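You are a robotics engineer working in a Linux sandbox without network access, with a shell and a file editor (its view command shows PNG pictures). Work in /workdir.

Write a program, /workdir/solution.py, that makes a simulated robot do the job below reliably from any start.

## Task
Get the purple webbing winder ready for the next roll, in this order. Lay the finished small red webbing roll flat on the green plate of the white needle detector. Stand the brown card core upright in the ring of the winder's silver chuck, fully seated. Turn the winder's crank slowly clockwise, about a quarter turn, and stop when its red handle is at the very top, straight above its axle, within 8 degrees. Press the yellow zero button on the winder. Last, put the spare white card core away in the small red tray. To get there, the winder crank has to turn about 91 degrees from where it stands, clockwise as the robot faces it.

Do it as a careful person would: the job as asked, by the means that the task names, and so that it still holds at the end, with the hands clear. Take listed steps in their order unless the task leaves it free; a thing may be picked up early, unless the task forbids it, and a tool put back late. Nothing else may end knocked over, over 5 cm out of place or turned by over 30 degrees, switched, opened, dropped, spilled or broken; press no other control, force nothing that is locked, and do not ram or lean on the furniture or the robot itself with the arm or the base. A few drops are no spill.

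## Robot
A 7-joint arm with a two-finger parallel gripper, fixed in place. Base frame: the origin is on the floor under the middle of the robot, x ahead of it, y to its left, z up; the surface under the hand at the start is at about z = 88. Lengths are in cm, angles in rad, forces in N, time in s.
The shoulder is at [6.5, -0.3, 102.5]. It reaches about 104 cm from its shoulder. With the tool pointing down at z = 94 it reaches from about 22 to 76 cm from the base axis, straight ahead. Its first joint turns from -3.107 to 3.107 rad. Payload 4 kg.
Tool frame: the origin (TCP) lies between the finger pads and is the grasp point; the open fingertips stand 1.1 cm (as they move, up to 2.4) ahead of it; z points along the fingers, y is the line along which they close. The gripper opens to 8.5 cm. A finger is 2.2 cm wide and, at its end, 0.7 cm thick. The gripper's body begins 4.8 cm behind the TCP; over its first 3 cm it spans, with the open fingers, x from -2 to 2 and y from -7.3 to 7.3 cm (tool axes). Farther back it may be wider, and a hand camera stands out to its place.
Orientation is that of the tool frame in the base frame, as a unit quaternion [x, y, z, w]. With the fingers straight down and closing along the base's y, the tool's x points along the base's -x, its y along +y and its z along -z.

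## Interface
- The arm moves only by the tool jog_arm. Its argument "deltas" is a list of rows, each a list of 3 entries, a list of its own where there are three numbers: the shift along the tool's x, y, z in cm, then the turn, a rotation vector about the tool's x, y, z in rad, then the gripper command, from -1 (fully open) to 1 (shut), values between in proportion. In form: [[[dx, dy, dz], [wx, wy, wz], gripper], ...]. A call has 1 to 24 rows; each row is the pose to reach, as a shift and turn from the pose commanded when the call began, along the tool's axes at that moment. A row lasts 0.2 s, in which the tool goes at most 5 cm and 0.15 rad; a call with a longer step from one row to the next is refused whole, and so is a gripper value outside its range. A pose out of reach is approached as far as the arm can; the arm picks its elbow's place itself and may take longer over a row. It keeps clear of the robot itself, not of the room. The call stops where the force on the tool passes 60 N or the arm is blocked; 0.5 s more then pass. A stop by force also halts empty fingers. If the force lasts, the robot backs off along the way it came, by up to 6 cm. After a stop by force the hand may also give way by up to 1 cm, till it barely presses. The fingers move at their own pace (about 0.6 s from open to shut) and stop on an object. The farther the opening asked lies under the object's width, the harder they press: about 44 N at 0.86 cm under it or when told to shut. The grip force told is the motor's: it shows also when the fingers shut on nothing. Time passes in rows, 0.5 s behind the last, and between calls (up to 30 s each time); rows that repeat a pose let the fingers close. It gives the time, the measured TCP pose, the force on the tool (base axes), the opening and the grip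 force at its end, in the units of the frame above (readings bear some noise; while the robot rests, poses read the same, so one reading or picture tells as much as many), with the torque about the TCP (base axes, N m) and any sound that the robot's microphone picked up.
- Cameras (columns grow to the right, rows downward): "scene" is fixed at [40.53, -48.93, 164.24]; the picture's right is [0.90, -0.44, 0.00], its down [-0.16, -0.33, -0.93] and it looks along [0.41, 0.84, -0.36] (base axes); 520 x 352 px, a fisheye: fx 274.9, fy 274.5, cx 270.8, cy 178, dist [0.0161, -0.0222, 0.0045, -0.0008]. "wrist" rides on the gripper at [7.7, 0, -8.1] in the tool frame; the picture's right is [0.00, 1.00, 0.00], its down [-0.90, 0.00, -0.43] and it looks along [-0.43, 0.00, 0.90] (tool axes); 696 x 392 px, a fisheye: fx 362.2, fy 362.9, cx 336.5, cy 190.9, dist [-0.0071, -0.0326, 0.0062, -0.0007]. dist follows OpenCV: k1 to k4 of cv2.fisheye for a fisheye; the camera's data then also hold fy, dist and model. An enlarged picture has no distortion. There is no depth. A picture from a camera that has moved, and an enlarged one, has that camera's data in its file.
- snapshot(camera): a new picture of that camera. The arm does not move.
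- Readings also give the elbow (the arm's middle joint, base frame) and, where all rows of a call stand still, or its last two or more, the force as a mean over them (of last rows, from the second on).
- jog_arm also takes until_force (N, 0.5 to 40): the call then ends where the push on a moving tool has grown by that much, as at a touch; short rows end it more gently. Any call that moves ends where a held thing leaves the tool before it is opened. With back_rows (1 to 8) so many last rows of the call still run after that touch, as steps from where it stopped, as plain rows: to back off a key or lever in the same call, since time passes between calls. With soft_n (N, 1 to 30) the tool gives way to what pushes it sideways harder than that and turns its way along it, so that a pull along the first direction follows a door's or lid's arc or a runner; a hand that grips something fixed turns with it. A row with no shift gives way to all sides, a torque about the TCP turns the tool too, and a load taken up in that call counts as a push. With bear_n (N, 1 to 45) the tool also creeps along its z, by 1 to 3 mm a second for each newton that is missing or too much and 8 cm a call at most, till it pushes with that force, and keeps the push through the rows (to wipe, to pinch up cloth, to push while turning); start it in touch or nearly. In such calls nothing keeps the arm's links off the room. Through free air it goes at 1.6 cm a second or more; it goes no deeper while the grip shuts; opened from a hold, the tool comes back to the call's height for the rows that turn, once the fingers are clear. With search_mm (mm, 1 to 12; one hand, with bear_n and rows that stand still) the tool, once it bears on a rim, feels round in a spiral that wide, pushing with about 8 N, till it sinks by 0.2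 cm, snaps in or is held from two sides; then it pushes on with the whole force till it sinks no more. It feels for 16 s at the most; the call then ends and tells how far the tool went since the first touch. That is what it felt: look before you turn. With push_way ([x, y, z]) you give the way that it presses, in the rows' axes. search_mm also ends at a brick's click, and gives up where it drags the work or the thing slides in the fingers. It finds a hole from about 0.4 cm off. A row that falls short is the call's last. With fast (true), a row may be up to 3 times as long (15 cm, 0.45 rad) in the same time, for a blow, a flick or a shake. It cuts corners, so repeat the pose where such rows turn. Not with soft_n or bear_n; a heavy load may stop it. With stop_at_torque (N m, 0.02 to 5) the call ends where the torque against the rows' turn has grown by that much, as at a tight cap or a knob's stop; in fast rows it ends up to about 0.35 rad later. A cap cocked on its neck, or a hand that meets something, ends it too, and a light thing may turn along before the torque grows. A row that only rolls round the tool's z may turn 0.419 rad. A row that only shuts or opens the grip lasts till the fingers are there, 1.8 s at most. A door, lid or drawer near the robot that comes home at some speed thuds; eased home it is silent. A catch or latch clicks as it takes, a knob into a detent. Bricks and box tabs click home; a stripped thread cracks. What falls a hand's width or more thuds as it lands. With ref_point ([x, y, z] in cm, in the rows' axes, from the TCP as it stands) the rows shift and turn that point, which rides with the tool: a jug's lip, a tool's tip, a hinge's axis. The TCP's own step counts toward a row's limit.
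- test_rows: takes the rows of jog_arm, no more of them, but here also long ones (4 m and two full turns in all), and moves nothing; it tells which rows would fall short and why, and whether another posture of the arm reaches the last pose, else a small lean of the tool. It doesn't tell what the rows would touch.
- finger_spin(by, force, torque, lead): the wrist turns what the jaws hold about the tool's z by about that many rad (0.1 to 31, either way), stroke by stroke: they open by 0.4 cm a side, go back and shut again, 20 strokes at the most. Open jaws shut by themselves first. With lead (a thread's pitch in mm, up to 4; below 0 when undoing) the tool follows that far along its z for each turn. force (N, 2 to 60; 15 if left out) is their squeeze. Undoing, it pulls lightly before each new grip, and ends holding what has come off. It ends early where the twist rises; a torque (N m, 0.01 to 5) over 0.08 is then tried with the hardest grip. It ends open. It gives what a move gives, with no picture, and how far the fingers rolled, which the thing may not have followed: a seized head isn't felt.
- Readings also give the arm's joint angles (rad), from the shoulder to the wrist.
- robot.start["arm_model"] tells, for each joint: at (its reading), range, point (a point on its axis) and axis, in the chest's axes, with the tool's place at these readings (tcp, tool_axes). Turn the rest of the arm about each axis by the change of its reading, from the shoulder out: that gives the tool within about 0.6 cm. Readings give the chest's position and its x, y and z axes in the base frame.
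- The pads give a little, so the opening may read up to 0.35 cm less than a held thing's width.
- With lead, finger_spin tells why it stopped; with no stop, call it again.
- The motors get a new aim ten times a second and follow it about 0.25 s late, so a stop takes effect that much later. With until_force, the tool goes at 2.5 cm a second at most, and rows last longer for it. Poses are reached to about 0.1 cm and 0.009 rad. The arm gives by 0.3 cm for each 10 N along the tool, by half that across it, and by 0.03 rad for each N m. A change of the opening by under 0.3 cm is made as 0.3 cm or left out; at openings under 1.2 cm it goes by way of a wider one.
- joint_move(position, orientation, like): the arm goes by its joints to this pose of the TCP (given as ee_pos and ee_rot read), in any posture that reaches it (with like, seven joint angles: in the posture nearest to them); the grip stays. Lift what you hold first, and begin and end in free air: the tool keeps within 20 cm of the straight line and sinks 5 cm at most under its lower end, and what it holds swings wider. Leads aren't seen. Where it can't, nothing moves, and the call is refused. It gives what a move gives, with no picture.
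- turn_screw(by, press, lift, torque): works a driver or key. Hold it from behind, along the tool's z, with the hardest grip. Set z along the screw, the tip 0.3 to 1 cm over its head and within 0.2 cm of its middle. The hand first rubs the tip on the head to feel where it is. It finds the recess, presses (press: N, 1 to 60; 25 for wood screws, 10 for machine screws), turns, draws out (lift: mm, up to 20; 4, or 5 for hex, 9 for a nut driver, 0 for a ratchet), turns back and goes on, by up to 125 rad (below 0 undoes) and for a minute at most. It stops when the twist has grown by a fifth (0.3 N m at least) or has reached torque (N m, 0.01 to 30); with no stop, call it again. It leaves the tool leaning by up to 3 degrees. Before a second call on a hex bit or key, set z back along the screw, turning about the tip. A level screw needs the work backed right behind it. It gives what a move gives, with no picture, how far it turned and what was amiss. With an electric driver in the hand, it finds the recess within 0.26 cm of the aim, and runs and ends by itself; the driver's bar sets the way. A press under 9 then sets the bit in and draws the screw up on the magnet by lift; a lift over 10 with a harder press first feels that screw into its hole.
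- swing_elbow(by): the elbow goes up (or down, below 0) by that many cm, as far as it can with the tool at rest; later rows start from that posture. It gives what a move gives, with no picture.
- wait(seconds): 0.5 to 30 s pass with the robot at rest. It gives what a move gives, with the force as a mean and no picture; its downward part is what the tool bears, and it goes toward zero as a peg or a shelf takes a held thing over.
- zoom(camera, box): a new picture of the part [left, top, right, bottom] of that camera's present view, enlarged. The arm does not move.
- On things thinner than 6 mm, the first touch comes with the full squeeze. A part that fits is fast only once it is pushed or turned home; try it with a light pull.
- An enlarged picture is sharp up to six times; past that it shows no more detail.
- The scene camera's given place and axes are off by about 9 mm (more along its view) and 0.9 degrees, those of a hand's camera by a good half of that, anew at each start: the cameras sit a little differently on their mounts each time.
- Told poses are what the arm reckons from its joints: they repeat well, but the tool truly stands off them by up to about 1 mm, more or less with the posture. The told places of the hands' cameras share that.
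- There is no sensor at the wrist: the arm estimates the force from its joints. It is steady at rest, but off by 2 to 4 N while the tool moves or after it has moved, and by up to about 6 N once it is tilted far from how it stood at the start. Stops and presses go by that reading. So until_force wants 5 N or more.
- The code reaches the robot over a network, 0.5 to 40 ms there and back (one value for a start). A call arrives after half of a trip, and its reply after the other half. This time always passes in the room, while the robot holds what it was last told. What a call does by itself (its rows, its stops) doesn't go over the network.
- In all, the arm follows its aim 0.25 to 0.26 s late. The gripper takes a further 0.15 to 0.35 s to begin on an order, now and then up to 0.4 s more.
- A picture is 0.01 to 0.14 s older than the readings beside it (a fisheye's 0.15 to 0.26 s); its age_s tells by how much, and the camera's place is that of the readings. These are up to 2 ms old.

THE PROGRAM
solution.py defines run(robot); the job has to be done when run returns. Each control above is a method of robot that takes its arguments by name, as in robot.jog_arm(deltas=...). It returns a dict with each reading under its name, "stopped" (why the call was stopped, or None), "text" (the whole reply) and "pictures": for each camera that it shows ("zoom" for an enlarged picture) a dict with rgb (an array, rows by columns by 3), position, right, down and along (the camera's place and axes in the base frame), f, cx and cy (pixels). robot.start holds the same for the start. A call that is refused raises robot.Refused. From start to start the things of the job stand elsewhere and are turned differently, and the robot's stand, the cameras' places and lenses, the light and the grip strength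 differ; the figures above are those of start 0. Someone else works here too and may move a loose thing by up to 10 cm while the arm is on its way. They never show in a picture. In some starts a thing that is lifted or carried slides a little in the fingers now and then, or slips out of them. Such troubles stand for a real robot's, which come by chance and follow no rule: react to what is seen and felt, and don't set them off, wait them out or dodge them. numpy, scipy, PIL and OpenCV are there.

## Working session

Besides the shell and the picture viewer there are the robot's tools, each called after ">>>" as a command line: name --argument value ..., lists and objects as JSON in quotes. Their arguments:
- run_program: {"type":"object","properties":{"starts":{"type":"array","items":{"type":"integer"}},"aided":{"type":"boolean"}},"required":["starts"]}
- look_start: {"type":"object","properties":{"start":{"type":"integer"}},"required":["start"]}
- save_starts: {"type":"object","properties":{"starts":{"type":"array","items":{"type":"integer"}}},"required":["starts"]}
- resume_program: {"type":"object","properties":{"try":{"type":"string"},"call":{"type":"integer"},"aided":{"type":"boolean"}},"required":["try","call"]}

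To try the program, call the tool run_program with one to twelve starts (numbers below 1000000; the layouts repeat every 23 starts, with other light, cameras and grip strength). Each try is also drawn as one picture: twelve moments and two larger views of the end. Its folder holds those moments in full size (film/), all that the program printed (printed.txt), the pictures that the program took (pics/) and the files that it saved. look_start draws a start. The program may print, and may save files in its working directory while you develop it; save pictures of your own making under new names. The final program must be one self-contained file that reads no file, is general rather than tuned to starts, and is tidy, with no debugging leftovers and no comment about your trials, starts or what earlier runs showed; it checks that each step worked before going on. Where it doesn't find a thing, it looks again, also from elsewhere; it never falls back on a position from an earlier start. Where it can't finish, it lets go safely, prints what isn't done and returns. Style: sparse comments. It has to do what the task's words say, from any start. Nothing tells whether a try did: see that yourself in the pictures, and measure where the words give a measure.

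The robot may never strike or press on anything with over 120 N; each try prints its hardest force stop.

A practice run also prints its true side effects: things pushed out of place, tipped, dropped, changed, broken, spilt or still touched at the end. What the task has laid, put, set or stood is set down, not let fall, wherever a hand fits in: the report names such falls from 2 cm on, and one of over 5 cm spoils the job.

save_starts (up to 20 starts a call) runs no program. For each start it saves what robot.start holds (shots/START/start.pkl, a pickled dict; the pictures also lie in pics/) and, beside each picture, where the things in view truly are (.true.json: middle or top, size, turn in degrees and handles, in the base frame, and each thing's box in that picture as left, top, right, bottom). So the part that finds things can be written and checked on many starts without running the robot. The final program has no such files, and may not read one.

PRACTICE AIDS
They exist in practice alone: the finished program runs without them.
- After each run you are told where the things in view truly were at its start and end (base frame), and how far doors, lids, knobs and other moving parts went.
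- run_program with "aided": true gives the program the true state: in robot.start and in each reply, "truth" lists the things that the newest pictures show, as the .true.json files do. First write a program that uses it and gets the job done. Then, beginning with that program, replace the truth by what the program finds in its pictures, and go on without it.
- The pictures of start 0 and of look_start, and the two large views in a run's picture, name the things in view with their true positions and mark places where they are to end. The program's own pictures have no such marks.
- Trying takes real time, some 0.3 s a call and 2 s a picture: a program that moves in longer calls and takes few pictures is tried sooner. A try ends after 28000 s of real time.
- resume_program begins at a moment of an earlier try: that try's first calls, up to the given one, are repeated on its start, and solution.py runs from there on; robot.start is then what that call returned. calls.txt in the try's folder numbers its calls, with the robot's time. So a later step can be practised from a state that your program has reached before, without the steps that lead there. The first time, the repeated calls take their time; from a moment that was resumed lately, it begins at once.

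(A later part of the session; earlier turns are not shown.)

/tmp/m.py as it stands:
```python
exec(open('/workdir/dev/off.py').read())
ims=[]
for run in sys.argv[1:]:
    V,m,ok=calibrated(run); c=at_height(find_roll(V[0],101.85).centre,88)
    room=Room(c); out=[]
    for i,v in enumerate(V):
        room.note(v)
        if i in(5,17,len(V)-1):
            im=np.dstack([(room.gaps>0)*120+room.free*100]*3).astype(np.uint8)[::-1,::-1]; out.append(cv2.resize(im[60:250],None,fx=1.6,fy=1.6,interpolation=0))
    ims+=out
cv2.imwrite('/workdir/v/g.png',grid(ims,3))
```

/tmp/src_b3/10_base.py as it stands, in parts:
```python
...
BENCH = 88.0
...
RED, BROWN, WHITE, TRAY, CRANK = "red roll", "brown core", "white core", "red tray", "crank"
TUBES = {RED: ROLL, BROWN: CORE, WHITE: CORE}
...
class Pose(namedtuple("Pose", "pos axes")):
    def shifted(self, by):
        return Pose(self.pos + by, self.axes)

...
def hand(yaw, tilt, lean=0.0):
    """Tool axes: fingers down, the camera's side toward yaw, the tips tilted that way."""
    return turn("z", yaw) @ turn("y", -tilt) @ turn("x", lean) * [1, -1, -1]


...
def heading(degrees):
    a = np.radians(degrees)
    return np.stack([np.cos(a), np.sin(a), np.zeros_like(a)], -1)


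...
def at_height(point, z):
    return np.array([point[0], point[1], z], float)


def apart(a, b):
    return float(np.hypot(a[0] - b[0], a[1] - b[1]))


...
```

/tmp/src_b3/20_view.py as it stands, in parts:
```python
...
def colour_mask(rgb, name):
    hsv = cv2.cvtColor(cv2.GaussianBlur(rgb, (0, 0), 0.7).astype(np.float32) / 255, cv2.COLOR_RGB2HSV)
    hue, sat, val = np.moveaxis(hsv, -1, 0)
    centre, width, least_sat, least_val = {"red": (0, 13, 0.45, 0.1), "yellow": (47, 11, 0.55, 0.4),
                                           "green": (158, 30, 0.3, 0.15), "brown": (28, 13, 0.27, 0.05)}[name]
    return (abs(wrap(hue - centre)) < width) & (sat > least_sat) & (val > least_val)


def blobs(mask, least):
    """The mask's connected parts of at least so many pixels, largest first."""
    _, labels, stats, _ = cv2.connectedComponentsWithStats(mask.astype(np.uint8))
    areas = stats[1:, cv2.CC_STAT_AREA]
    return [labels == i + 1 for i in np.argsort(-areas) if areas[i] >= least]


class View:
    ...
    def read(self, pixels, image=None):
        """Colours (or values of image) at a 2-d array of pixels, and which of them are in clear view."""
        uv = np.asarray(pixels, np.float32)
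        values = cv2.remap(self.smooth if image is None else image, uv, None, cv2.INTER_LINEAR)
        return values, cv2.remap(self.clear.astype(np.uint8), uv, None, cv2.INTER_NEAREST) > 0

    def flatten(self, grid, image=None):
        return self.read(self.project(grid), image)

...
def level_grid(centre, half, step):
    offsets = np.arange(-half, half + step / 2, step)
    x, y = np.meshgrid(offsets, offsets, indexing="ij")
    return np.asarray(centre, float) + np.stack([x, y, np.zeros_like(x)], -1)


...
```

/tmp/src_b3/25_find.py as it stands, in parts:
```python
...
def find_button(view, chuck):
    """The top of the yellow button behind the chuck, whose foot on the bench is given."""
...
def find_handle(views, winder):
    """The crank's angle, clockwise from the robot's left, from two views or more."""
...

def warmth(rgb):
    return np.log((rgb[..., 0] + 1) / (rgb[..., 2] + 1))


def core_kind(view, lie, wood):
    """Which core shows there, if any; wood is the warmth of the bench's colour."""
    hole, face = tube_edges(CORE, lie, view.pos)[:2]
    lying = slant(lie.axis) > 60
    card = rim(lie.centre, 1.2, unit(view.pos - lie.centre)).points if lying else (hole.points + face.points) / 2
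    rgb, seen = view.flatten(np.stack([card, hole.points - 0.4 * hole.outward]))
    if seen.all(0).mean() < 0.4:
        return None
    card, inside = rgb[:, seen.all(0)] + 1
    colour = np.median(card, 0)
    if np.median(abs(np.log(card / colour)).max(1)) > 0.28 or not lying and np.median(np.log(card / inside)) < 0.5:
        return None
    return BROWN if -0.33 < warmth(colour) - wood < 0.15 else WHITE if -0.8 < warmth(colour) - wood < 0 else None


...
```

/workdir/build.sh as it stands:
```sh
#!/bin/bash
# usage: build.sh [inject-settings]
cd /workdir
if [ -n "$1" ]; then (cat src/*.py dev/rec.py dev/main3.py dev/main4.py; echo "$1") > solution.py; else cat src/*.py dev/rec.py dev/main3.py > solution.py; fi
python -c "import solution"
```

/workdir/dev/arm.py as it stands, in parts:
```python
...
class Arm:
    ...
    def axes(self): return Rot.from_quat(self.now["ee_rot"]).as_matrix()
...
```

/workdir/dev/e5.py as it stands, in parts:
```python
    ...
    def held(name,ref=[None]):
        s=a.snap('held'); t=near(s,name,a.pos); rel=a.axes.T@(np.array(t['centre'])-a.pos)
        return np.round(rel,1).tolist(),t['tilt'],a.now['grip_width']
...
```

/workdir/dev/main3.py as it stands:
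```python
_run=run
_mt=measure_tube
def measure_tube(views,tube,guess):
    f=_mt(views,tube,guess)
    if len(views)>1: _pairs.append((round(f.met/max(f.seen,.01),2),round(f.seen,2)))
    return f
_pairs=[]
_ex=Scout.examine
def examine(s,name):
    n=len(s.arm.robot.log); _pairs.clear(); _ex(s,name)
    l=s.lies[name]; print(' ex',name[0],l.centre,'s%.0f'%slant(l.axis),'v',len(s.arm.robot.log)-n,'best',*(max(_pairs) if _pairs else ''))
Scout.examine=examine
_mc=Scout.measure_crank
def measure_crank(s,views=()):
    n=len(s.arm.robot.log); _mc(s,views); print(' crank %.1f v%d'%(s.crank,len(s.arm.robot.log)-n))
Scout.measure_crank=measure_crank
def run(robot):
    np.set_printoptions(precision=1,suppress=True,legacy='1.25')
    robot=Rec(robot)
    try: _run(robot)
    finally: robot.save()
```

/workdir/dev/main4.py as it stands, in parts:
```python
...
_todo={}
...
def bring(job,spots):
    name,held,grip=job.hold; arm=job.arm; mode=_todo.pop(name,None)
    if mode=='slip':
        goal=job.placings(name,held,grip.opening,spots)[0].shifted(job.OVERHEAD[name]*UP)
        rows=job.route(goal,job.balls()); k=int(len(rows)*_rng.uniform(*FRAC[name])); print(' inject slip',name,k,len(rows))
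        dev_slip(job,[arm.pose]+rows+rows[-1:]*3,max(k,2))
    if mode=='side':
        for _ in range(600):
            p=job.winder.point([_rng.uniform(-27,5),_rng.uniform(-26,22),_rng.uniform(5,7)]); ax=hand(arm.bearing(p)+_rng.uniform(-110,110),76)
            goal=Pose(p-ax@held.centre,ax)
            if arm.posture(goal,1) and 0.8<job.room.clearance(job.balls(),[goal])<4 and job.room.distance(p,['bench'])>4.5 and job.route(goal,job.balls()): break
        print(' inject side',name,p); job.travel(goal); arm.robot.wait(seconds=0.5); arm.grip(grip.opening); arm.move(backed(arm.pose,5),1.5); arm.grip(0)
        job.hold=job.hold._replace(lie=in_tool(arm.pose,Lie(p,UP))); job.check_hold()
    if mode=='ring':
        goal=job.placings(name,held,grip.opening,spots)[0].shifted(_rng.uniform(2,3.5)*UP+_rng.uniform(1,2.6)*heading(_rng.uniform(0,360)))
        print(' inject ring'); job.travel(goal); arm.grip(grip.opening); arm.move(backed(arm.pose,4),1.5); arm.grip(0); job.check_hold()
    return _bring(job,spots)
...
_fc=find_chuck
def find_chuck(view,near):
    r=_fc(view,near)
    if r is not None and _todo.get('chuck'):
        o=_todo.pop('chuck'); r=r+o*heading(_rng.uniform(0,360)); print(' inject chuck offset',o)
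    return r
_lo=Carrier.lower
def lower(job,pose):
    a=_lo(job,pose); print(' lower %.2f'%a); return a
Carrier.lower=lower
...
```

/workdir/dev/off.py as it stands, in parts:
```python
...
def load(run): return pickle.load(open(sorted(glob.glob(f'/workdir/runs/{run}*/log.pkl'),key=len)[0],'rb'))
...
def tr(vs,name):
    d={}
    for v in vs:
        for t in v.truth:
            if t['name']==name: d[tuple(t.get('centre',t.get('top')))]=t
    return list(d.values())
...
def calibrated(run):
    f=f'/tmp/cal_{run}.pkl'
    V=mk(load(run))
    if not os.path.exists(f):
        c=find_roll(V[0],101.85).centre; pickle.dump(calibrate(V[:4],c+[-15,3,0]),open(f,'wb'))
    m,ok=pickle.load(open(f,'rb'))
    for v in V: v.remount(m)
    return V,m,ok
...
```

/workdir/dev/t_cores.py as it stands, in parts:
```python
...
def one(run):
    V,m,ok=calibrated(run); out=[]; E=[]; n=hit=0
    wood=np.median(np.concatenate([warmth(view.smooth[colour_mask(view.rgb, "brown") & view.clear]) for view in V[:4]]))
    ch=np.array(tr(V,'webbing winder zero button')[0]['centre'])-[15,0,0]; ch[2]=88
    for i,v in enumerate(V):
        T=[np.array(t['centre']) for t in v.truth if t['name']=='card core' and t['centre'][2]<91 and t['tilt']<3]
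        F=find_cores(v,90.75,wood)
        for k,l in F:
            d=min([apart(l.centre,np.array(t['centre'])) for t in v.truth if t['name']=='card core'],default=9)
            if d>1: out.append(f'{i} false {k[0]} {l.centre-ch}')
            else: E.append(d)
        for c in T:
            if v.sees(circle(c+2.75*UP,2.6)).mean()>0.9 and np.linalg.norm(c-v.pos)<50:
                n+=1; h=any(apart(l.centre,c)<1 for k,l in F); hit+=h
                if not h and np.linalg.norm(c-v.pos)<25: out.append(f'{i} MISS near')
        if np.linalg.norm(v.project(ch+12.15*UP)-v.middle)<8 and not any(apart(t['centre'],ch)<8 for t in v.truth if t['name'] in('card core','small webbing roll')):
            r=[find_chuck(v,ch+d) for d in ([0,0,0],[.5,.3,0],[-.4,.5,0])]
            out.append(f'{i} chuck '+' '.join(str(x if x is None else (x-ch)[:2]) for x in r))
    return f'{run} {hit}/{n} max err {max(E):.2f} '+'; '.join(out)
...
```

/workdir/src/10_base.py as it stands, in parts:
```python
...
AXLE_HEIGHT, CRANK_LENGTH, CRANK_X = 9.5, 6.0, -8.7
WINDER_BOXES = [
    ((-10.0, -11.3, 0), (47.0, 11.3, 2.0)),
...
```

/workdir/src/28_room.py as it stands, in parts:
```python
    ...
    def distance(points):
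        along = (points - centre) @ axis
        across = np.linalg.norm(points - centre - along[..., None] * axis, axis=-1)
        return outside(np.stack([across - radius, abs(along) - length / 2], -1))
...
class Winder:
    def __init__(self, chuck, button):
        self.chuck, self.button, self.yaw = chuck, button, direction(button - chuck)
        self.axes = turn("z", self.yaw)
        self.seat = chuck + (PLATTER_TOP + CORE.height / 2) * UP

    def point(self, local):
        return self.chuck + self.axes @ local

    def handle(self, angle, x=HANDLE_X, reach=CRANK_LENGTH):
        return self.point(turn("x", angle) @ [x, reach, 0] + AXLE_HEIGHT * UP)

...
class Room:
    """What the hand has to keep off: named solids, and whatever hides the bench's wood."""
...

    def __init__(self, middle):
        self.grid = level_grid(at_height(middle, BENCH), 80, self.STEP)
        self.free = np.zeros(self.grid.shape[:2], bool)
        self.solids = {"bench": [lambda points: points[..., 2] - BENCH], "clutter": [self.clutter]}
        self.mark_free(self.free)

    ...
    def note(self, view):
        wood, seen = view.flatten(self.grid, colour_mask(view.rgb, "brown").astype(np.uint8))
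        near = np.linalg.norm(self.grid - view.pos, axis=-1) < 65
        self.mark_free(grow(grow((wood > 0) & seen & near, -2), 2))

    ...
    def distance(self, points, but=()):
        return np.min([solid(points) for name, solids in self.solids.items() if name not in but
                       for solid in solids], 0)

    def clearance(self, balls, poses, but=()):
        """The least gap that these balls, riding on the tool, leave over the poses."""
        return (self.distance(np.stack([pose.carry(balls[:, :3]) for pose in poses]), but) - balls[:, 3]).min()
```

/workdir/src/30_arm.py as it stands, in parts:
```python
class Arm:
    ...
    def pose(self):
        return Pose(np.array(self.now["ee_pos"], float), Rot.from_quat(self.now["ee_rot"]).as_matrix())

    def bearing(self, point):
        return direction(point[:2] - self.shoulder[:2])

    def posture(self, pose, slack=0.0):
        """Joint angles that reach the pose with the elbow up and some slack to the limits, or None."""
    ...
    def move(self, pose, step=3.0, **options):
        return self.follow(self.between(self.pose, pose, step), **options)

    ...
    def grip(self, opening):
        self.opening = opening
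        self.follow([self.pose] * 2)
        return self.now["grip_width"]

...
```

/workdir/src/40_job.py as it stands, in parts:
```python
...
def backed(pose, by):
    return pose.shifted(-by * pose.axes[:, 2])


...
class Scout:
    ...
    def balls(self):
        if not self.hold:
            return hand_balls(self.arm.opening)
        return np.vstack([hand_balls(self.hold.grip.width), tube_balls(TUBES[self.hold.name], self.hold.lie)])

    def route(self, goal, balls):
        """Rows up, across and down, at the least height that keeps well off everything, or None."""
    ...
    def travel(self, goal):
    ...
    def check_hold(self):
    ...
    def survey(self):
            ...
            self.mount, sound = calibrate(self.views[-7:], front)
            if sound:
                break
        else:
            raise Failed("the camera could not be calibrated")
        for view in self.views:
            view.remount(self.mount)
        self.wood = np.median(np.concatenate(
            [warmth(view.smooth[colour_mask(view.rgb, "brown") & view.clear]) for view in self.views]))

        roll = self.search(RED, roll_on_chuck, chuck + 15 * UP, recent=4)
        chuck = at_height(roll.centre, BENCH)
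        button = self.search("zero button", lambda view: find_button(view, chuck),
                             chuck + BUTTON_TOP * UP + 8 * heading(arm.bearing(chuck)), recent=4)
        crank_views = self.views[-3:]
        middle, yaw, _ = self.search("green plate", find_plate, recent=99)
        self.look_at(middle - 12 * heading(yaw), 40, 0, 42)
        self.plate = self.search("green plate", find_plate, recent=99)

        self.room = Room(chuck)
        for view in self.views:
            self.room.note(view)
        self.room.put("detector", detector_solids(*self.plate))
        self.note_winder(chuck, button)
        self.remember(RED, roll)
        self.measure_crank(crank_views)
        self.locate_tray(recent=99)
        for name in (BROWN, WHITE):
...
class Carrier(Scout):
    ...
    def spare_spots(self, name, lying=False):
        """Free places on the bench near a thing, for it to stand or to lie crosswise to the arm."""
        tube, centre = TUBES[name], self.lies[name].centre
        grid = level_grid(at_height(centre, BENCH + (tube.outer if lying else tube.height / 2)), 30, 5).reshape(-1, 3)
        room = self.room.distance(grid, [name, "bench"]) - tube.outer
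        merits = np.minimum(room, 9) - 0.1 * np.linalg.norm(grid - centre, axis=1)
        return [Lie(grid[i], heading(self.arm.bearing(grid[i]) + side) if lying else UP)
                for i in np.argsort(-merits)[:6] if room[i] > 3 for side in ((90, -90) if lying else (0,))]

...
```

```bash
cd /workdir && python - <<'E'
def edit(p,*pairs):
    s=open(p).read()
    for a,b in pairs:
        assert s.count(a)==1,a
        s=s.replace(a,b)
    open(p,'w').write(s)
edit('src/25_find.py',('''def warmth(rgb):
    return np.log((rgb[..., 0] + 1) / (rgb[..., 2] + 1))


''',''),
("wood is the warmth of the bench's colour","wood is the bench's tint"),
('''    return BROWN if -0.33 < warmth(colour) - wood < 0.15 else WHITE if -0.8 < warmth(colour) - wood < 0 else None
''','''    warmer = (tint(colour) - wood)[0]
    return BROWN if -0.33 < warmer < 0.15 else WHITE if -0.8 < warmer < 0 else None
'''))
edit('src/20_view.py',('''def blobs(mask''','''def tint(rgb):
    """How warm and how yellowish colours are, whatever their brightness."""
    return np.log(rgb + 1.0) @ [[1, -2], [0, 3], [-1, -1]]


def blobs(mask'''))
edit('src/28_room.py',('''    def __init__(self, middle):
        self.grid = level_grid(at_height(middle, BENCH), 80, self.STEP)
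''','''    def __init__(self, middle, wood):
        self.grid, self.wood = level_grid(at_height(middle, BENCH), 80, self.STEP), wood
'''),
('''        wood, seen = view.flatten(self.grid, colour_mask(view.rgb, "brown").astype(np.uint8))
''','''        bare = colour_mask(view.rgb, "brown") & ((tint(view.smooth) - self.wood)[..., 1] < 0.15)
        bare, seen = view.flatten(self.grid, bare.astype(np.uint8))
'''),("(wood > 0) & seen","(bare > 0) & seen"))
edit('src/40_job.py',('''[warmth(view.smooth[colour_mask(view.rgb, "brown") & view.clear]) for view in self.views]))''','''[tint(view.smooth[colour_mask(view.rgb, "brown") & view.clear]) for view in self.views]), 0)'''),
("Room(chuck)","Room(chuck, self.wood)"),
('''        tube, centre = TUBES[name], self.lies[name].centre
        grid = level_grid(at_height(centre, BENCH + (tube.outer if lying else tube.height / 2)), 30, 5).reshape(-1, 3)
        room = self.room.distance(grid, [name, "bench"]) - tube.outer
''','''        tube, centre, winder = TUBES[name], self.lies[name].centre, self.winder
        grid = level_grid(at_height(centre, BENCH + (tube.outer if lying else tube.height / 2)), 30, 5).reshape(-1, 3)
        inland = (grid - winder.chuck) @ winder.axes[:, 0] - BENCH_FRONT
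        room = np.minimum(self.room.distance(grid, [name, "bench"]), inland) - tube.outer
'''))
edit('src/10_base.py',("WINDER_BOXES = [","BENCH_FRONT = -31.0\nWINDER_BOXES = ["))
E
sed -i "s/room=Room(c)/room=Room(c,np.median(np.concatenate([tint(v.smooth[colour_mask(v.rgb,'brown')\&v.clear]) for v in V[:4]]),0))/" /tmp/m.py; grep -n warmth src/* dev/*.py | cut -c1-120; python /tmp/m.py 015_start61 016_start48 015_start67 017_start51
```

```text
dev/t_cores.py:5:    wood=np.median(np.concatenate([warmth(view.smooth[colour_mask(view.rgb, "brown") & view.clear]) for
dev/t_dbg.py:6:    wood=np.median(np.concatenate([warmth(view.smooth[colour_mask(view.rgb, "brown") & view.clear]) for v
dev/t_fall.py:10:    wood=np.median(np.concatenate([warmth(view.smooth[colour_mask(view.rgb, "brown") & view.clear]) for
```

View /workdir/v/g.png

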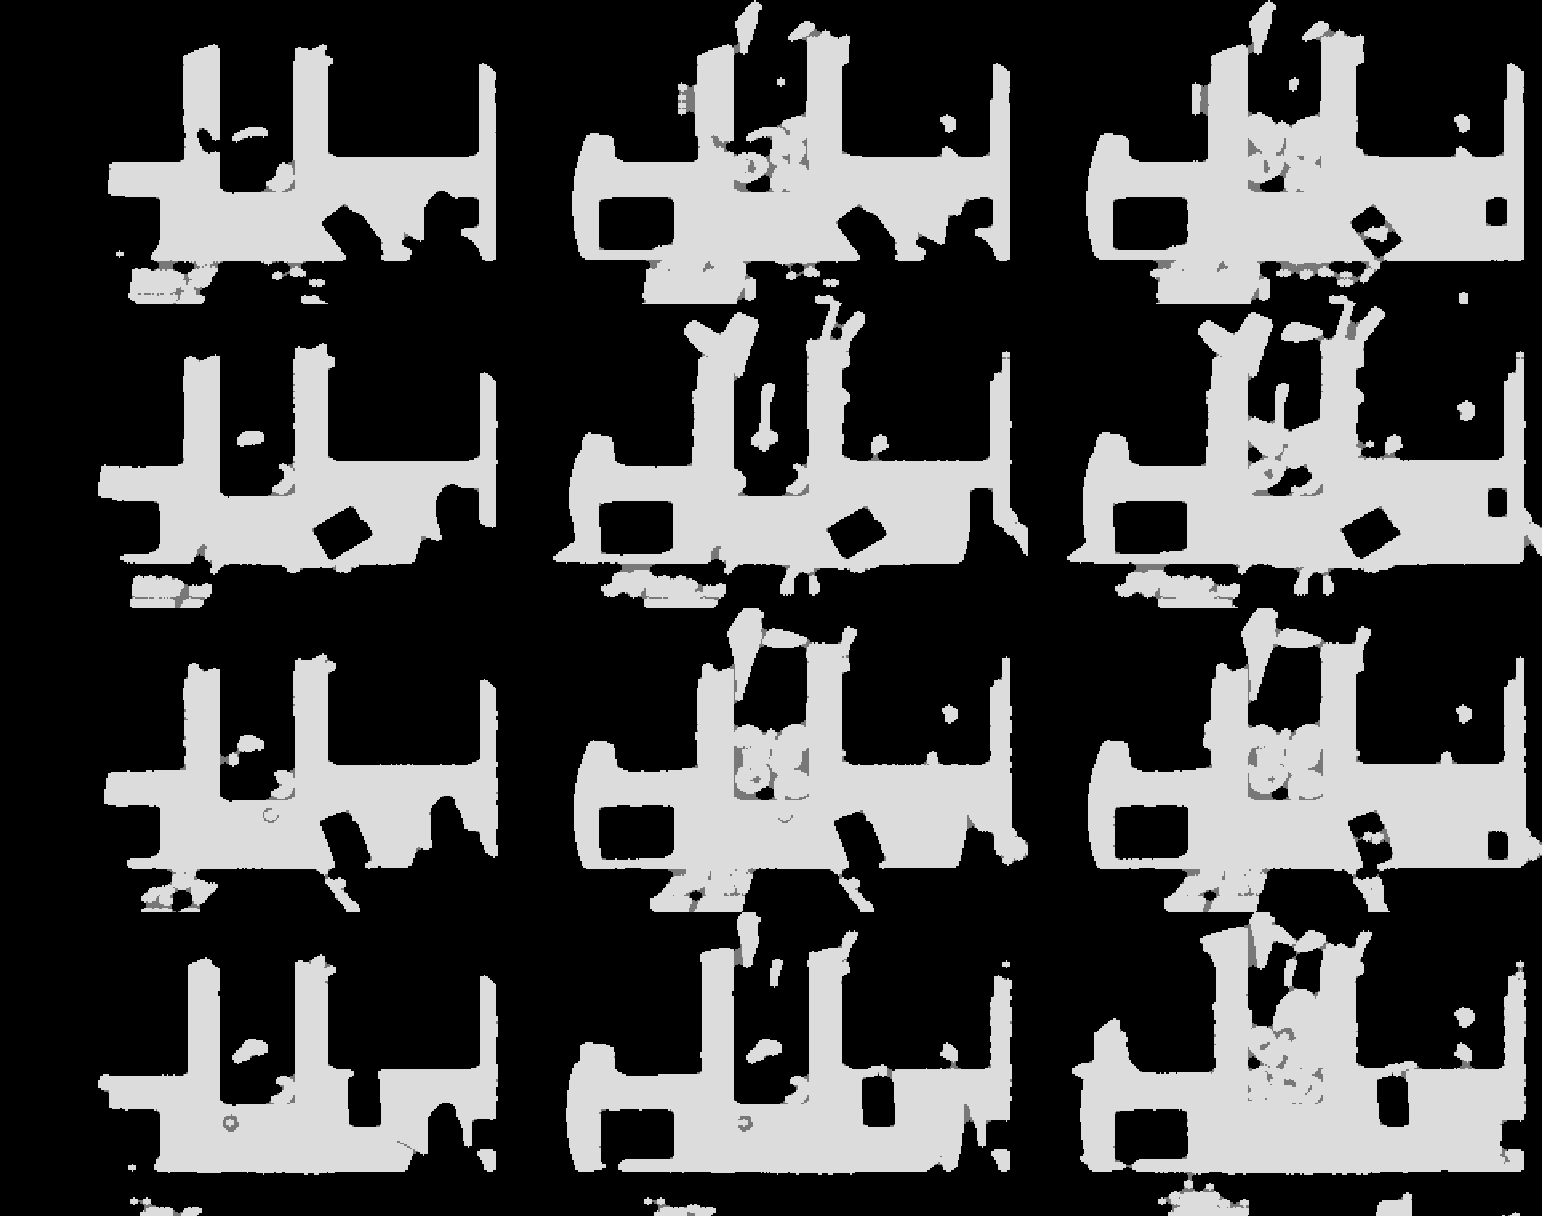

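```bash
cd /workdir && python - <<'E'
p='dev/main4.py'; s=open(p).read()
a=s.index("    if mode=='side':"); b=s.index("    if mode=='ring':")
s=s[:a]+'''    if mode=='side':
        for _ in range(900):
            p=job.winder.point([_rng.uniform(-24,5),_rng.uniform(-26,26),_rng.uniform(8,12)]); ax=hand(arm.bearing(p)+_rng.uniform(-110,110),42)
            goal=Pose(p-ax@held.centre,ax)
            if arm.posture(goal,1) and 0.8<job.room.clearance(job.balls(),[goal]) and 4<job.room.distance(at_height(p,89),['bench'])<10 and job.route(goal,job.balls()): break
        print(' inject side',name,p); job.travel(goal); arm.grip(grip.opening+.6); arm.move(backed(arm.pose,5),1.5); arm.grip(0); job.check_hold()
'''+s[b:]
s=s.replace("""def find_chuck(view,near):
    r=_fc(view,near)
    if r is not None and _todo.get('chuck'):
        o=_todo.pop('chuck'); r=r+o*heading(_rng.uniform(0,360)); print(' inject chuck offset',o)
    return r
""","")
s=s.replace("    a=_lo(job,pose);","""    if job.hold.name==BROWN and _todo.get('chuck') and apart(pose.pos,job.winder.seat)<6:
        o=_todo.pop('chuck'); pose=pose.shifted(o*heading(_rng.uniform(0,360))); print(' inject chuck offset',o)
    a=_lo(job,pose);""")
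open(p,'w').write(s)
E
sed -i 's/warmth(view/tint(view/; s/for view in V\[:4\]\]))/for view in V[:4]]),0)/' dev/t_cores.py dev/t_fall.py
./build.sh "SEED=0; MODES={BROWN:['side'],WHITE:['side'],'chuck':[0.9,1.2]}"
```

```text
(no output)
```

>>> run_program --starts '[56,57,58,59]' --aided true

```text
start 56: the program ran to its end; ended at 443 s after 237 calls; force stops 0; side effects: none; picture: runs/018_start56/film.png
truly, at the start (base frame, cm): small webbing roll middle [50.8, 27.0, 101.8], turned 179.0 degrees; needle detector plate top [66.8, -18.0, 94.3], turned -90.0 degrees; card core middle [31.3, 30.9, 90.7], turned -77.0 degrees; winder chuck top [50.8, 27.0, 99.4], turned -1.0 degrees; winder crank middle [39.1, 31.0, 97.4], turned to 88.9 degrees (shut 0.0, open 360.0); card core middle [29.9, 39.6, 90.7], turned 20.0 degrees; red tray middle [38.5, -0.2, 90.7], turned 96.0 degrees; winder chuck middle [50.8, 27.0, 99.5], turned to 88.9 degrees (shut 0.0, open 360.0)
truly, at the end (base frame, cm): small webbing roll middle [64.6, -18.0, 95.5], turned 133.0 degrees; needle detector plate top [66.8, -18.0, 94.3], turned -90.0 degrees; card core middle [50.6, 26.7, 102.1], turned 73.0 degrees; winder chuck top [50.8, 27.0, 99.4], turned 89.0 degrees; winder crank middle [39.1, 27.0, 101.5], turned to 179.4 degrees (shut 0.0, open 360.0); webbing winder zero button middle [65.8, 27.0, 104.5], slid to -0.0 (shut 0.0, open 0.4); card core middle [38.4, -0.2, 91.1], turned -64.0 degrees; red tray middle [38.5, -0.2, 90.7], turned 96.0 degrees; winder chuck middle [50.8, 27.0, 99.5], turned to 179.4 degrees (shut 0.0, open 360.0)
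truly, parts that move: winder crank turns from 0 (shut) to 360 (open) degrees: 88.9 at the start, 87.4 to 179.4 on the way, 179.4 at the end; winder chuck turns from 0 (shut) to 360 (open) degrees: 88.9 at the start, 87.4 to 179.4 on the way, 179.4 at the end; webbing winder zero button slides from 0 (shut) to 4 (open) mm: -0 at the start, -0 to 4 on the way, -0 at the end; counting scale sample button slides from 0 (shut) to 4 (open) mm: -0 at the start, -0 to -0 on the way, -0 at the end; winder chuck turns from 0 (shut) to 360 (open) degrees: 88.9 at the start, 88.6 to 179.4 on the way, 179.4 at the end; detector gain dial turns from 0 (shut) to 140 (open) degrees: 0 at the start, 0 to 0 on the way, 0 at the end; needle detector power switch turns from 0 (shut) to 90 (open) degrees: 0 at the start, 0 to 0 on the way, 0 at the end; sample size dial turns from 0 (shut) to 140 (open) degrees: 0 at the start, 0 to 0 on the way, 0 at the end
 crank 1.0 v0
 lower -0.00
 ex r [ 64.6 -18.1  95.5] s0 v 2 best 0.99 0.9
 inject side brown core [27.1 47.7 97.6]
Trying again: the brown core slipped out of the fingers.
 ex b [26.5 54.7 90.5] s89 v 2 best 0.92 1.0
 ex w [29.8 39.6 90.7] s0 v 2 best 0.99 1.0
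 crank -1.9 v2
 grip b w5.2 [-59.1   5.   31.9] spots 1
 inject chuck offset 0.9
 lower 0.89
 ex b [55.1 14.5 91.1] s71 v 3 best 0.8 0.97
 crank -2.1 v2
 grip b w5.2 [79.5  5.4 28.7] spots 1
 lower -0.01
 ex b [ 50.4  27.2 102.1] s0 v 2 best 0.95 0.85
 crank -2.3 v2
 crank 89.6 v2
 inject side white core [39.7 43.4 98.8]
Trying again: the white core slipped out of the fingers.
 ex w [35.  45.7 90.7] s0 v 2 best 0.94 1.0
 ex r [ 64.6 -18.   95.5] s0 v 2 best 0.99 1.0
 ex b [ 50.4  26.7 102.1] s0 v 2 best 0.91 1.0
 crank 89.8 v2
 lower 0.01
 ex r [ 64.6 -18.   95.5] s0 v 2 best 0.98 0.93
 ex w [38.4 -0.2 91.1] s0 v 2 best 0.98 0.99
 ex b [ 50.4  26.7 102.1] s0 v 2 best 0.9 1.0
 crank 89.8 v2

start 57: the program ran to its end; ended at 571 s after 309 calls; force stops 0; side effects: core tipped; picture: runs/018_start57/film.png
truly, at the start (base frame, cm): small webbing roll middle [50.8, 27.0, 101.8], turned 179.0 degrees; needle detector plate top [66.8, -18.0, 94.3], turned -90.0 degrees; card core middle [28.2, 38.0, 90.7], turned 174.0 degrees; winder chuck top [50.8, 27.0, 99.4], turned -1.0 degrees; winder crank middle [39.1, 31.0, 97.4], turned to 88.9 degrees (shut 0.0, open 360.0); webbing winder zero button middle [65.8, 27.0, 104.5], slid to -0.0 (shut 0.0, open 0.4); card core middle [39.6, 45.7, 90.7], turned -140.0 degrees; red tray middle [33.8, 13.4, 90.7], turned 19.0 degrees; winder chuck middle [50.8, 27.0, 99.5], turned to 88.9 degrees (shut 0.0, open 360.0)
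truly, at the end (base frame, cm): small webbing roll middle [64.5, -17.8, 95.5], turned 135.0 degrees; needle detector plate top [66.8, -18.0, 94.3], turned -90.0 degrees; card core middle [50.8, 27.2, 102.1], turned -150.0 degrees; winder chuck top [50.8, 27.0, 99.4], turned 88.0 degrees; winder crank middle [39.1, 27.1, 101.5], turned to 178.4 degrees (shut 0.0, open 360.0); webbing winder zero button middle [65.8, 27.0, 104.5], slid to -0.0 (shut 0.0, open 0.4); card core middle [34.1, 13.4, 91.1], turned 7.0 degrees; red tray middle [33.8, 13.4, 90.7], turned 19.0 degrees; winder chuck middle [50.8, 27.0, 99.5], turned to 178.4 degrees (shut 0.0, open 360.0)
truly, parts that move: winder crank turns from 0 (shut) to 360 (open) degrees: 88.9 at the start, 60.5 to 178.4 on the way, 178.4 at the end; webbing winder zero button slides from 0 (shut) to 4 (open) mm: -0 at the start, -0 to 4 on the way, -0 at the end; winder chuck turns from 0 (shut) to 360 (open) degrees: 88.9 at the start, 60.5 to 178.4 on the way, 178.4 at the end; counting scale sample button slides from 0 (shut) to 4 (open) mm: -0 at the start, -0 to -0 on the way, -0 at the end; detector gain dial turns from 0 (shut) to 140 (open) degrees: 0 at the start, 0 to 0 on the way, 0 at the end; needle detector power switch turns from 0 (shut) to 90 (open) degrees: 0 at the start, 0 to 0 on the way, 0 at the end; sample size dial turns from 0 (shut) to 140 (open) degrees: 0 at the start, 0 to 0 on the way, 0 at the end; supply platter turns from 0 (shut) to 360 (open) degrees: -0 at the start, -91 to -0 on the way, -91 at the end
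 crank -2.6 v0
 lower 0.45
 ex r [ 64.5 -17.8  95.4] s0 v 2 best 0.98 0.9
 inject side brown core [28.7 29.5 99.6]
Trying again: the brown core slipped out of the fingers.
 ex b [23.4 30.1 90.7] s0 v 3 best 0.92 1.0
 crank -2.9 v2
 inject chuck offset 0.9
 lower 1.15
Trying again: the brown core met something on its way down.
 lower -0.39
 ex b [ 50.8  26.8 102. ] s4 v 2 best 0.88 1.0
 crank -30.3 v2
 crank 67.1 v2
 crank 89.8 v2
Trying again: the white core slipped out of the fingers.
 ex w [39.6 45.8 90.6] s0 v 2 best 0.98 1.0
 ex r [ 64.5 -17.8  95.4] s0 v 2 best 0.98 1.0
 ex b [ 50.7  27.2 101.9] s0 v 2 best 0.88 1.0
 crank 87.8 v2
 inject side white core [27.6 52.5 97.7]
Trying again: the white core slipped out of the fingers.
 ex w [29.7 50.  90.4] s88 v 2 best 0.92 1.0
 ex r [ 64.5 -17.8  95.4] s0 v 2 best 0.99 1.0
 ex b [ 50.7  27.2 102. ] s0 v 2 best 0.89 1.0
 crank 89.7 v2
 grip w w5.2 [-28.7 -12.5  30.4] spots 6
 lower -0.25
 ex r [ 64.5 -17.8  95.4] s0 v 2 best 0.97 0.88
 ex w [29.8 50.1 90.6] s0 v 2 best 1.0 0.93
 ex b [ 50.7  27.2 102. ] s0 v 2 best 0.91 0.93
 crank 87.8 v2
 lower -0.19
 ex r [ 64.5 -17.8  95.4] s0 v 2 best 0.98 0.94
 ex w [34.1 13.5 91. ] s0 v 2 best 0.97 1.0
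 ex b [ 50.7  27.2 102. ] s0 v 2 best 0.91 1.0
 crank 87.8 v2

start 58: the program ran to its end; ended at 508 s after 268 calls; force stops 0; side effects: none; picture: runs/018_start58/film.png
truly, at the start (base frame, cm): small webbing roll middle [60.8, 27.0, 101.8], turned 179.0 degrees; needle detector plate top [76.8, -18.0, 94.3], turned -90.0 degrees; card core middle [37.9, 16.1, 90.7], turned -81.0 degrees; winder chuck top [60.8, 27.0, 99.4], turned -1.0 degrees; winder crank middle [49.1, 31.0, 97.4], turned to 88.9 degrees (shut 0.0, open 360.0); webbing winder zero button middle [75.8, 27.0, 104.5], slid to -0.0 (shut 0.0, open 0.4); card core middle [50.9, 41.4, 90.7], turned 80.0 degrees; red tray middle [37.9, 0.0, 90.7], turned 29.0 degrees
truly, at the end (base frame, cm): small webbing roll middle [72.9, -18.0, 95.5], turned -166.0 degrees; needle detector plate top [76.8, -18.0, 94.3], turned -90.0 degrees; card core middle [61.1, 27.3, 102.1], turned 9.0 degrees; winder chuck top [60.8, 27.0, 99.4], turned 91.0 degrees; winder crank middle [49.1, 26.9, 101.5], turned to 181.3 degrees (shut 0.0, open 360.0); webbing winder zero button middle [75.8, 27.0, 104.5], slid to -0.0 (shut 0.0, open 0.4); card core middle [38.2, -0.1, 91.1], turned -87.0 degrees; red tray middle [37.9, 0.0, 90.7], turned 29.0 degrees; winder chuck middle [60.8, 27.0, 99.5], turned to 181.3 degrees (shut 0.0, open 360.0)
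truly, parts that move: winder crank turns from 0 (shut) to 360 (open) degrees: 88.9 at the start, 73.7 to 181.4 on the way, 181.3 at the end; webbing winder zero button slides from 0 (shut) to 4 (open) mm: -0 at the start, -0 to 4 on the way, -0 at the end; winder chuck turns from 0 (shut) to 360 (open) degrees: 88.9 at the start, 73.7 to 181.4 on the way, 181.3 at the end; counting scale sample button slides from 0 (shut) to 4 (open) mm: -0 at the start, -0 to -0 on the way, -0 at the end; sample size dial turns from 0 (shut) to 140 (open) degrees: 0 at the start, 0 to 0 on the way, 0 at the end; detector gain dial turns from 0 (shut) to 140 (open) degrees: 0 at the start, 0 to 0 on the way, 0 at the end; needle detector power switch turns from 0 (shut) to 90 (open) degrees: 0 at the start, 0 to 0 on the way, 0 at the end; supply platter turns from 0 (shut) to 360 (open) degrees: -0 at the start, -81 to -0 on the way, -81 at the end
 crank 1.6 v0
 lower 0.07
 ex r [ 73.1 -17.9  95.6] s0 v 2 best 0.98 0.93
 inject side brown core [45.6 14.3 96.3]
Trying again: the brown core slipped out of the fingers.
 ex b [43.6 19.3 90.7] s0 v 2 best 0.99 1.0
 crank -0.5 v2
 inject chuck offset 1.2
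 lower 1.09
 ex b [ 61.1  26.7 102.1] s0 v 2 best 0.88 1.0
 crank -15.8 v2
 crank 83.3 v2
 crank 90.1 v2
 inject side white core [44.7 52.2 98.7]
Trying again: the white core slipped out of the fingers.
 ex w [42.5 50.5 90.6] s89 v 2 best 0.98 1.0
 ex r [ 73.1 -17.9  95.6] s0 v 2 best 0.98 1.0
 ex b [ 61.1  27.4 102.1] s0 v 3 best 0.91 1.0
 crank 90.0 v2
 grip w w5.2 [47.  30.2 32.3] spots 3
 lower 0.10
 ex r [ 73.1 -17.9  95.6] s0 v 2 best 0.94 0.91
 ex w [38.3 -0.1 91.2] s0 v 2 best 1.0 0.75
 ex b [ 61.   27.4 102.2] s0 v 2 best 0.9 0.95
 crank 90.2 v2

start 59: the program ran to its end; ended at 541 s after 312 calls; force stops 0; side effects: core tipped; picture: runs/018_start59/film.png
truly, at the start (base frame, cm): small webbing roll middle [50.8, 27.0, 101.8], turned 179.0 degrees; needle detector plate top [66.8, -18.0, 94.3], turned -90.0 degrees; card core middle [25.6, 40.1, 90.7], turned -148.0 degrees; winder chuck top [50.8, 27.0, 99.4], turned -1.0 degrees; winder crank middle [39.1, 31.0, 97.4], turned to 88.9 degrees (shut 0.0, open 360.0); card core middle [35.9, 38.4, 90.7], turned 160.0 degrees; red tray middle [27.0, 6.6, 90.7], turned -106.0 degrees; winder chuck middle [50.8, 27.0, 99.5], turned to 88.9 degrees (shut 0.0, open 360.0)
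truly, at the end (base frame, cm): small webbing roll middle [64.3, -17.9, 95.5], turned 135.0 degrees; needle detector plate top [66.8, -18.0, 94.3], turned -90.0 degrees; card core middle [50.7, 26.7, 102.1], turned -168.0 degrees; winder chuck top [50.8, 27.0, 99.4], turned 84.0 degrees; winder crank middle [39.1, 27.4, 101.5], turned to 174.4 degrees (shut 0.0, open 360.0); card core middle [26.9, 6.6, 91.1], turned 150.0 degrees; red tray middle [27.0, 6.6, 90.7], turned -106.0 degrees
truly, parts that move: winder crank turns from 0 (shut) to 360 (open) degrees: 88.9 at the start, 87.1 to 174.4 on the way, 174.4 at the end; winder chuck turns from 0 (shut) to 360 (open) degrees: 88.9 at the start, 87.1 to 174.4 on the way, 174.4 at the end; webbing winder zero button slides from 0 (shut) to 4 (open) mm: -0 at the start, -0 to 3.4 on the way, -0 at the end; counting scale sample button slides from 0 (shut) to 4 (open) mm: -0 at the start, -0 to -0 on the way, -0 at the end; winder chuck turns from 0 (shut) to 360 (open) degrees: 88.9 at the start, 88.7 to 174.4 on the way, 174.4 at the end; detector gain dial turns from 0 (shut) to 140 (open) degrees: 0 at the start, 0 to 0 on the way, 0 at the end; needle detector power switch turns from 0 (shut) to 90 (open) degrees: 0 at the start, 0 to 0 on the way, 0 at the end; sample size dial turns from 0 (shut) to 140 (open) degrees: 0 at the start, 0 to 0 on the way, 0 at the end
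 crank -1.5 v0
 lower 0.35
 ex r [ 64.2 -17.9  95.5] s0 v 2 best 0.96 0.89
 ex b [29.  33.4 90.7] s0 v 3 best 0.82 0.82
 inject side brown core [ 27.2  41.1 100. ]
Trying again: the brown core slipped out of the fingers.
 ex b [29.7 48.6 90.3] s90 v 2 best 0.88 1.0
 ex w [35.9 38.4 90.7] s0 v 2 best 0.91 1.0
 crank -2.1 v2
 grip b w5.2 [-88.9  -0.9  44.7] spots 1
 inject chuck offset 1.2
 lower 1.19
Trying again: the brown core met something on its way down.
Trying again: the brown core or its place keeps moving.
 lower -0.07
 ex b [ 50.4  27.  102. ] s0 v 2 best 0.85 0.85
 crank -2.2 v2
 crank 86.1 v2
 inject side white core [39.9 42.3 97.5]
Trying again: the white core slipped out of the fingers.
 ex w [47.  45.  90.5] s88 v 2 best 0.88 1.0
 ex r [ 64.1 -17.9  95.5] s0 v 2 best 0.92 1.0
 ex b [ 50.6  26.6 102. ] s0 v 2 best 0.82 1.0
 crank 86.3 v2
 grip w w5.2 [-114.1    3.1  -46.8] spots 3
 lower -0.13
 ex r [ 64.1 -18.   95.5] s0 v 2 best 0.94 0.85
Trying again: the hand was stopped on its way.
Trying again: the hand was stopped on its way.
Trying again: the hand was stopped on its way.
Trying again: the hand was stopped on its way.
Trying again: the hand was stopped on its way.
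Trying again: the hand was stopped on its way.
Trying again: the hand was stopped on its way.
Trying again: the hand was stopped on its way.
Trying again: the hand was stopped on its way.
Trying again: the hand was stopped on its way.
Trying again: the hand was stopped on its way.
Gave up: too many tries went wrong. Not done: putting the white core in the red tray.
```

```bash
cd /workdir && cat > /tmp/h.py <<'E'
exec(open('/workdir/dev/off.py').read())
_bf=best_fit
def one(run):
    V,m,ok=calibrated(run); out=[]
    r=[t for v in V for t in v.truth if t['name']=='winder crank'][0]
    c=np.array([np.round((tr(V,'small webbing roll')[0]['centre'][0]-.8)/5)*5+.8,tr(V,'small webbing roll')[0]['centre'][1],88])
    W=Winder(c,c+[15,0,16.9])
    btn=next(b for v in V[:4][::-1] for b in [find_button(v,c)] if b is not None)
    ch=[x for v in V[6:11] for x in [find_chuck(v,c)] if x is not None and apart(v.pos,c)<6]
    idx=[i for i,v in enumerate(V) if np.allclose(v.tool.axes,hand(0,25),atol=.05)]
    got=[]
    def bf(fits,*a):
        f=_bf(fits,*a); got.append(f); return f
    globals()['best_fit']=bf
    for i,j in zip(idx,idx[1:]):
        if j==i+1:
            find_handle([V[i],V[j]],W); f=got[-1]
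            t=[t for t in V[j].truth if t['name']=='winder crank']
            if f and t:
                a=[v for k,v in t[0].items() if k in('turned_to','angle','joint','value','position')]
                a=t[0]; ang=[v for k,v in a.items() if 'turn' in k or k=='q'] 
                out.append((f.x,a))
    globals()['best_fit']=_bf
    return run,c,btn,ch,out,W
from multiprocessing import Pool
runs=[d.split('/')[-1] for d in sorted(glob.glob('/workdir/runs/01[4-8]*'))]
with Pool(2) as p: R=p.map(one,runs)
pickle.dump(R,open('/tmp/h.pkl','wb'))
print(R[0][4][0])
E
OMP_NUM_THREADS=1 python /tmp/h.py
```

```text
Traceback (most recent call last):
  File "/tmp/h.py", line 29, in <module>
    print(R[0][4][0])
          ~~~~~~~^^^
IndexError: list index out of range
```

```bash
cd /workdir && cat > /tmp/h2.py <<'E'
exec(open('/workdir/dev/off.py').read())
V,m,ok=calibrated('018_start59')
bot=type('B',(),{'start':pickle.load(open('/workdir/shots/13/start.pkl','rb'))})
for i,v in enumerate(V[:30]):
    e=Rot.from_matrix(v.tool.axes*[1,-1,-1]).as_euler('ZYX',degrees=True)
    print(i,v.tool.pos,e,[t for t in v.truth if t['name']=='winder crank'] if i in(3,13) else '')
E
python /tmp/h2.py
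```

```text
0 [ 39.97  10.04 134.01] [ -0.03 -28.13   0.13] 
1 [ 34.72  28.57 119.57] [113.85 -17.9    0.13] 
2 [ 39.35  22.22 119.8 ] [ 20.57 -49.74  -0.02] 
3 [ 35.5   27.58 119.49] [-36.02 -18.09   0.2 ] [{'name': 'winder crank', 'centre': [39.1, 31.0, 97.4], 'handles': [[37.2, 33.0, 97.4]], 'moves': 'turns', 'axis': [1.0, 0.0, 0.0], 'pivot': [42.7, 27.0, 97.5], 'now': 88.9, 'shut_open': [0.0, 360.0]}]
4 [ 43.07 -13.13 121.52] [-19.29 -41.85  -0.14] 
5 [ 48.97  29.97 110.21] [30.02 -0.14  0.08] 
6 [ 65.3  -14.55  99.64] [-14.82   0.13   0.1 ] 
7 [ 63.13  -7.99 111.08] [ -8.25 -27.85  -0.08] 
8 [ 57.6  -25.53 109.92] [-26.35 -27.91   0.12] 
9 [ 47.09  24.54 116.41] [ 31.36 -28.11  -0.08] 
10 [ 27.6   39.11 100.  ] [59.75 -0.06  0.1 ] 
11 [ 15.65  40.54 105.91] [ 76.6  -28.03  -0.01] 
12 [ 34.27  24.84 104.49] [ 41.29 -28.05  -0.06] 
13 [ 21.66  22.5  104.73] [ 55.3  -24.04  -0.09] [{'name': 'winder crank', 'centre': [39.1, 31.0, 97.4], 'handles': [[37.2, 33.0, 97.4]], 'moves': 'turns', 'axis': [1.0, 0.0, 0.0], 'pivot': [42.7, 27.0, 97.5], 'now': 88.8, 'shut_open': [0.0, 360.0]}]
14 [27.81 35.39 99.89] [30.02  0.17 -0.19] 
15 [ 16.77  38.59 113.2 ] [ 74.44 -28.    -0.06] 
16 [ 36.15  40.87 104.66] [ 53.55 -28.01   0.  ] 
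17 [ 26.17  40.83 105.95] [ 63.61 -27.86   0.15] 
18 [ 40.6   29.54 104.95] [ 40.22 -28.05   0.21] 
19 [ 33.92  36.52 116.87] [  9.15 -25.26   0.06] 
20 [ 33.72  17.71 116.99] [-12.28 -25.14  -0.32] 
21 [ 47.22  24.83 116.33] [ 30.95 -28.     0.06] 
22 [ 50.61  26.69 106.23] [ 44.93 -45.02  -0.05] 
23 [ 50.66  27.16 106.3 ] [ 23.17 -44.35  17.12] 
24 [ 50.69  27.07 106.35] [ 26.9  -40.36   8.67] 
25 [ 50.73  26.95 106.27] [ 28.57 -38.73   4.04] 
26 [ 47.19  24.78 116.35] [ 30.63 -27.8    0.31] 
27 [ 42.39  32.74 115.32] [ 42.08 -27.94  -0.21] 
28 [ 50.78  27.01 106.2 ] [ 27.93 -40.38   5.38] 
29 [ 50.85  27.13 106.18] [ 28.38 -40.99   4.57] 
```

```bash
cd /workdir && sed -i 's/idx=\[i for i,v in enumerate(V) if np.allclose(v.tool.axes,hand(0,25),atol=.05)\]/idx=[i for i,v in enumerate(V) if abs(slant(v.tool.axes[:,2])-25)<1 and v.tool.pos[2]>114]/' /tmp/h.py && cat >> /tmp/h.py <<'E'
for run,c,btn,ch,out,W in R:
    chk=ch[0] if ch else c
    fy=(chk-c)[1]-13.6/15*((btn-c)[1]-(chk-c)[1])
    print(run[4:],'frame y %.2f'%fy,'|',' '.join('[%.0f dy%.2f dz%.2f]'%(t['now']-90,*(W.handle(*x)-W.handle(t['now']-90))[1:]) for x,t in out[:1]+out[1:][-3:]))
E
OMP_NUM_THREADS=1 python /tmp/h.py | tail -n +2
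```

```text
start23 frame y -0.17 | [-1 dy-0.00 dz0.03] [91 dy0.12 dz0.44] [91 dy-0.05 dz0.08] [91 dy-0.03 dz0.06]
start24 frame y -0.04 | [-1 dy0.18 dz-0.16] [89 dy0.07 dz-0.02] [89 dy0.06 dz-0.01] [89 dy0.06 dz0.01]
start27 frame y 0.12 | [-1 dy0.02 dz-0.09] [88 dy0.14 dz0.25] [88 dy0.01 dz-0.05] [88 dy-0.01 dz-0.12]
start29 frame y -0.00 | [-1 dy-0.09 dz-0.10] [88 dy-0.10 dz-0.08] [88 dy-0.10 dz-0.06] [88 dy-0.10 dz-0.10]
start46 frame y -0.00 | [-1 dy0.01 dz-0.14] [89 dy0.22 dz0.46] [89 dy-0.01 dz-0.09] [89 dy0.01 dz-0.12]
start54 frame y 0.02 | [-1 dy0.06 dz-0.08] [88 dy0.10 dz-0.21] [88 dy0.12 dz-0.19]
start61 frame y 0.02 | [-1 dy-0.03 dz-0.09] [87 dy0.10 dz0.31] [87 dy-0.06 dz-0.07] [87 dy-0.05 dz-0.07]
start64 frame y -0.06 | [-1 dy-0.07 dz-0.07] [90 dy-0.09 dz-0.02] [90 dy-0.09 dz-0.00]
start66 frame y -0.13 | [-1 dy0.03 dz-0.08] [90 dy0.18 dz0.34] [90 dy0.01 dz-0.05] [90 dy0.00 dz-0.03]
start67 frame y 0.01 | [-1 dy0.14 dz-0.06] [89 dy0.30 dz0.32] [89 dy0.12 dz-0.08] [89 dy0.11 dz-0.10]
start47 frame y -0.04 | [-1 dy0.06 dz-0.02] [88 dy0.03 dz-0.07] [88 dy0.12 dz-0.25] [88 dy0.04 dz-0.08]
start48 frame y 0.15 | [-1 dy-0.11 dz-0.07] [90 dy-0.03 dz0.11] [90 dy-0.11 dz-0.05] [90 dy-0.12 dz-0.07]
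start49 frame y 0.11 | [-1 dy-0.08 dz-0.01] [90 dy-0.09 dz-0.03] [90 dy-0.09 dz-0.05] [90 dy-0.10 dz-0.01]
start50 frame y 0.06 | [-1 dy0.02 dz-0.07] [87 dy-0.02 dz-0.05] [87 dy-0.01 dz-0.01] [87 dy-0.01 dz-0.03]
start51 frame y -0.11 | [-1 dy0.01 dz-0.02] [85 dy0.02 dz0.03] [85 dy0.00 dz0.01] [85 dy0.02 dz0.01]
start52 frame y 0.05 | [-1 dy0.02 dz-0.10] [88 dy0.00 dz-0.11] [88 dy-0.01 dz-0.11] [88 dy-0.01 dz-0.10]
start53 frame y -0.10 | [-1 dy0.04 dz-0.05] [92 dy0.02 dz-0.03] [92 dy0.02 dz0.03] [92 dy0.04 dz-0.02]
start55 frame y 0.02 | [-1 dy0.03 dz-0.05] [89 dy-0.00 dz-0.09] [89 dy-0.01 dz-0.12] [89 dy-0.01 dz-0.11]
start56 frame y 0.02 | [-1 dy-0.01 dz-0.07] [89 dy0.00 dz-0.01] [89 dy-0.02 dz-0.05] [89 dy-0.01 dz-0.06]
start57 frame y 0.07 | [-1 dy0.04 dz-0.18] [88 dy0.09 dz-0.25] [88 dy0.09 dz-0.31] [88 dy0.11 dz-0.23]
start58 frame y -0.04 | [-1 dy0.08 dz0.08] [91 dy0.09 dz0.05] [91 dy0.10 dz0.03] [91 dy0.09 dz0.04]
start59 frame y 0.06 | [-1 dy-0.00 dz-0.09] [84 dy-0.11 dz-0.25] [84 dy-0.04 dz-0.08] [84 dy-0.06 dz-0.09]
```

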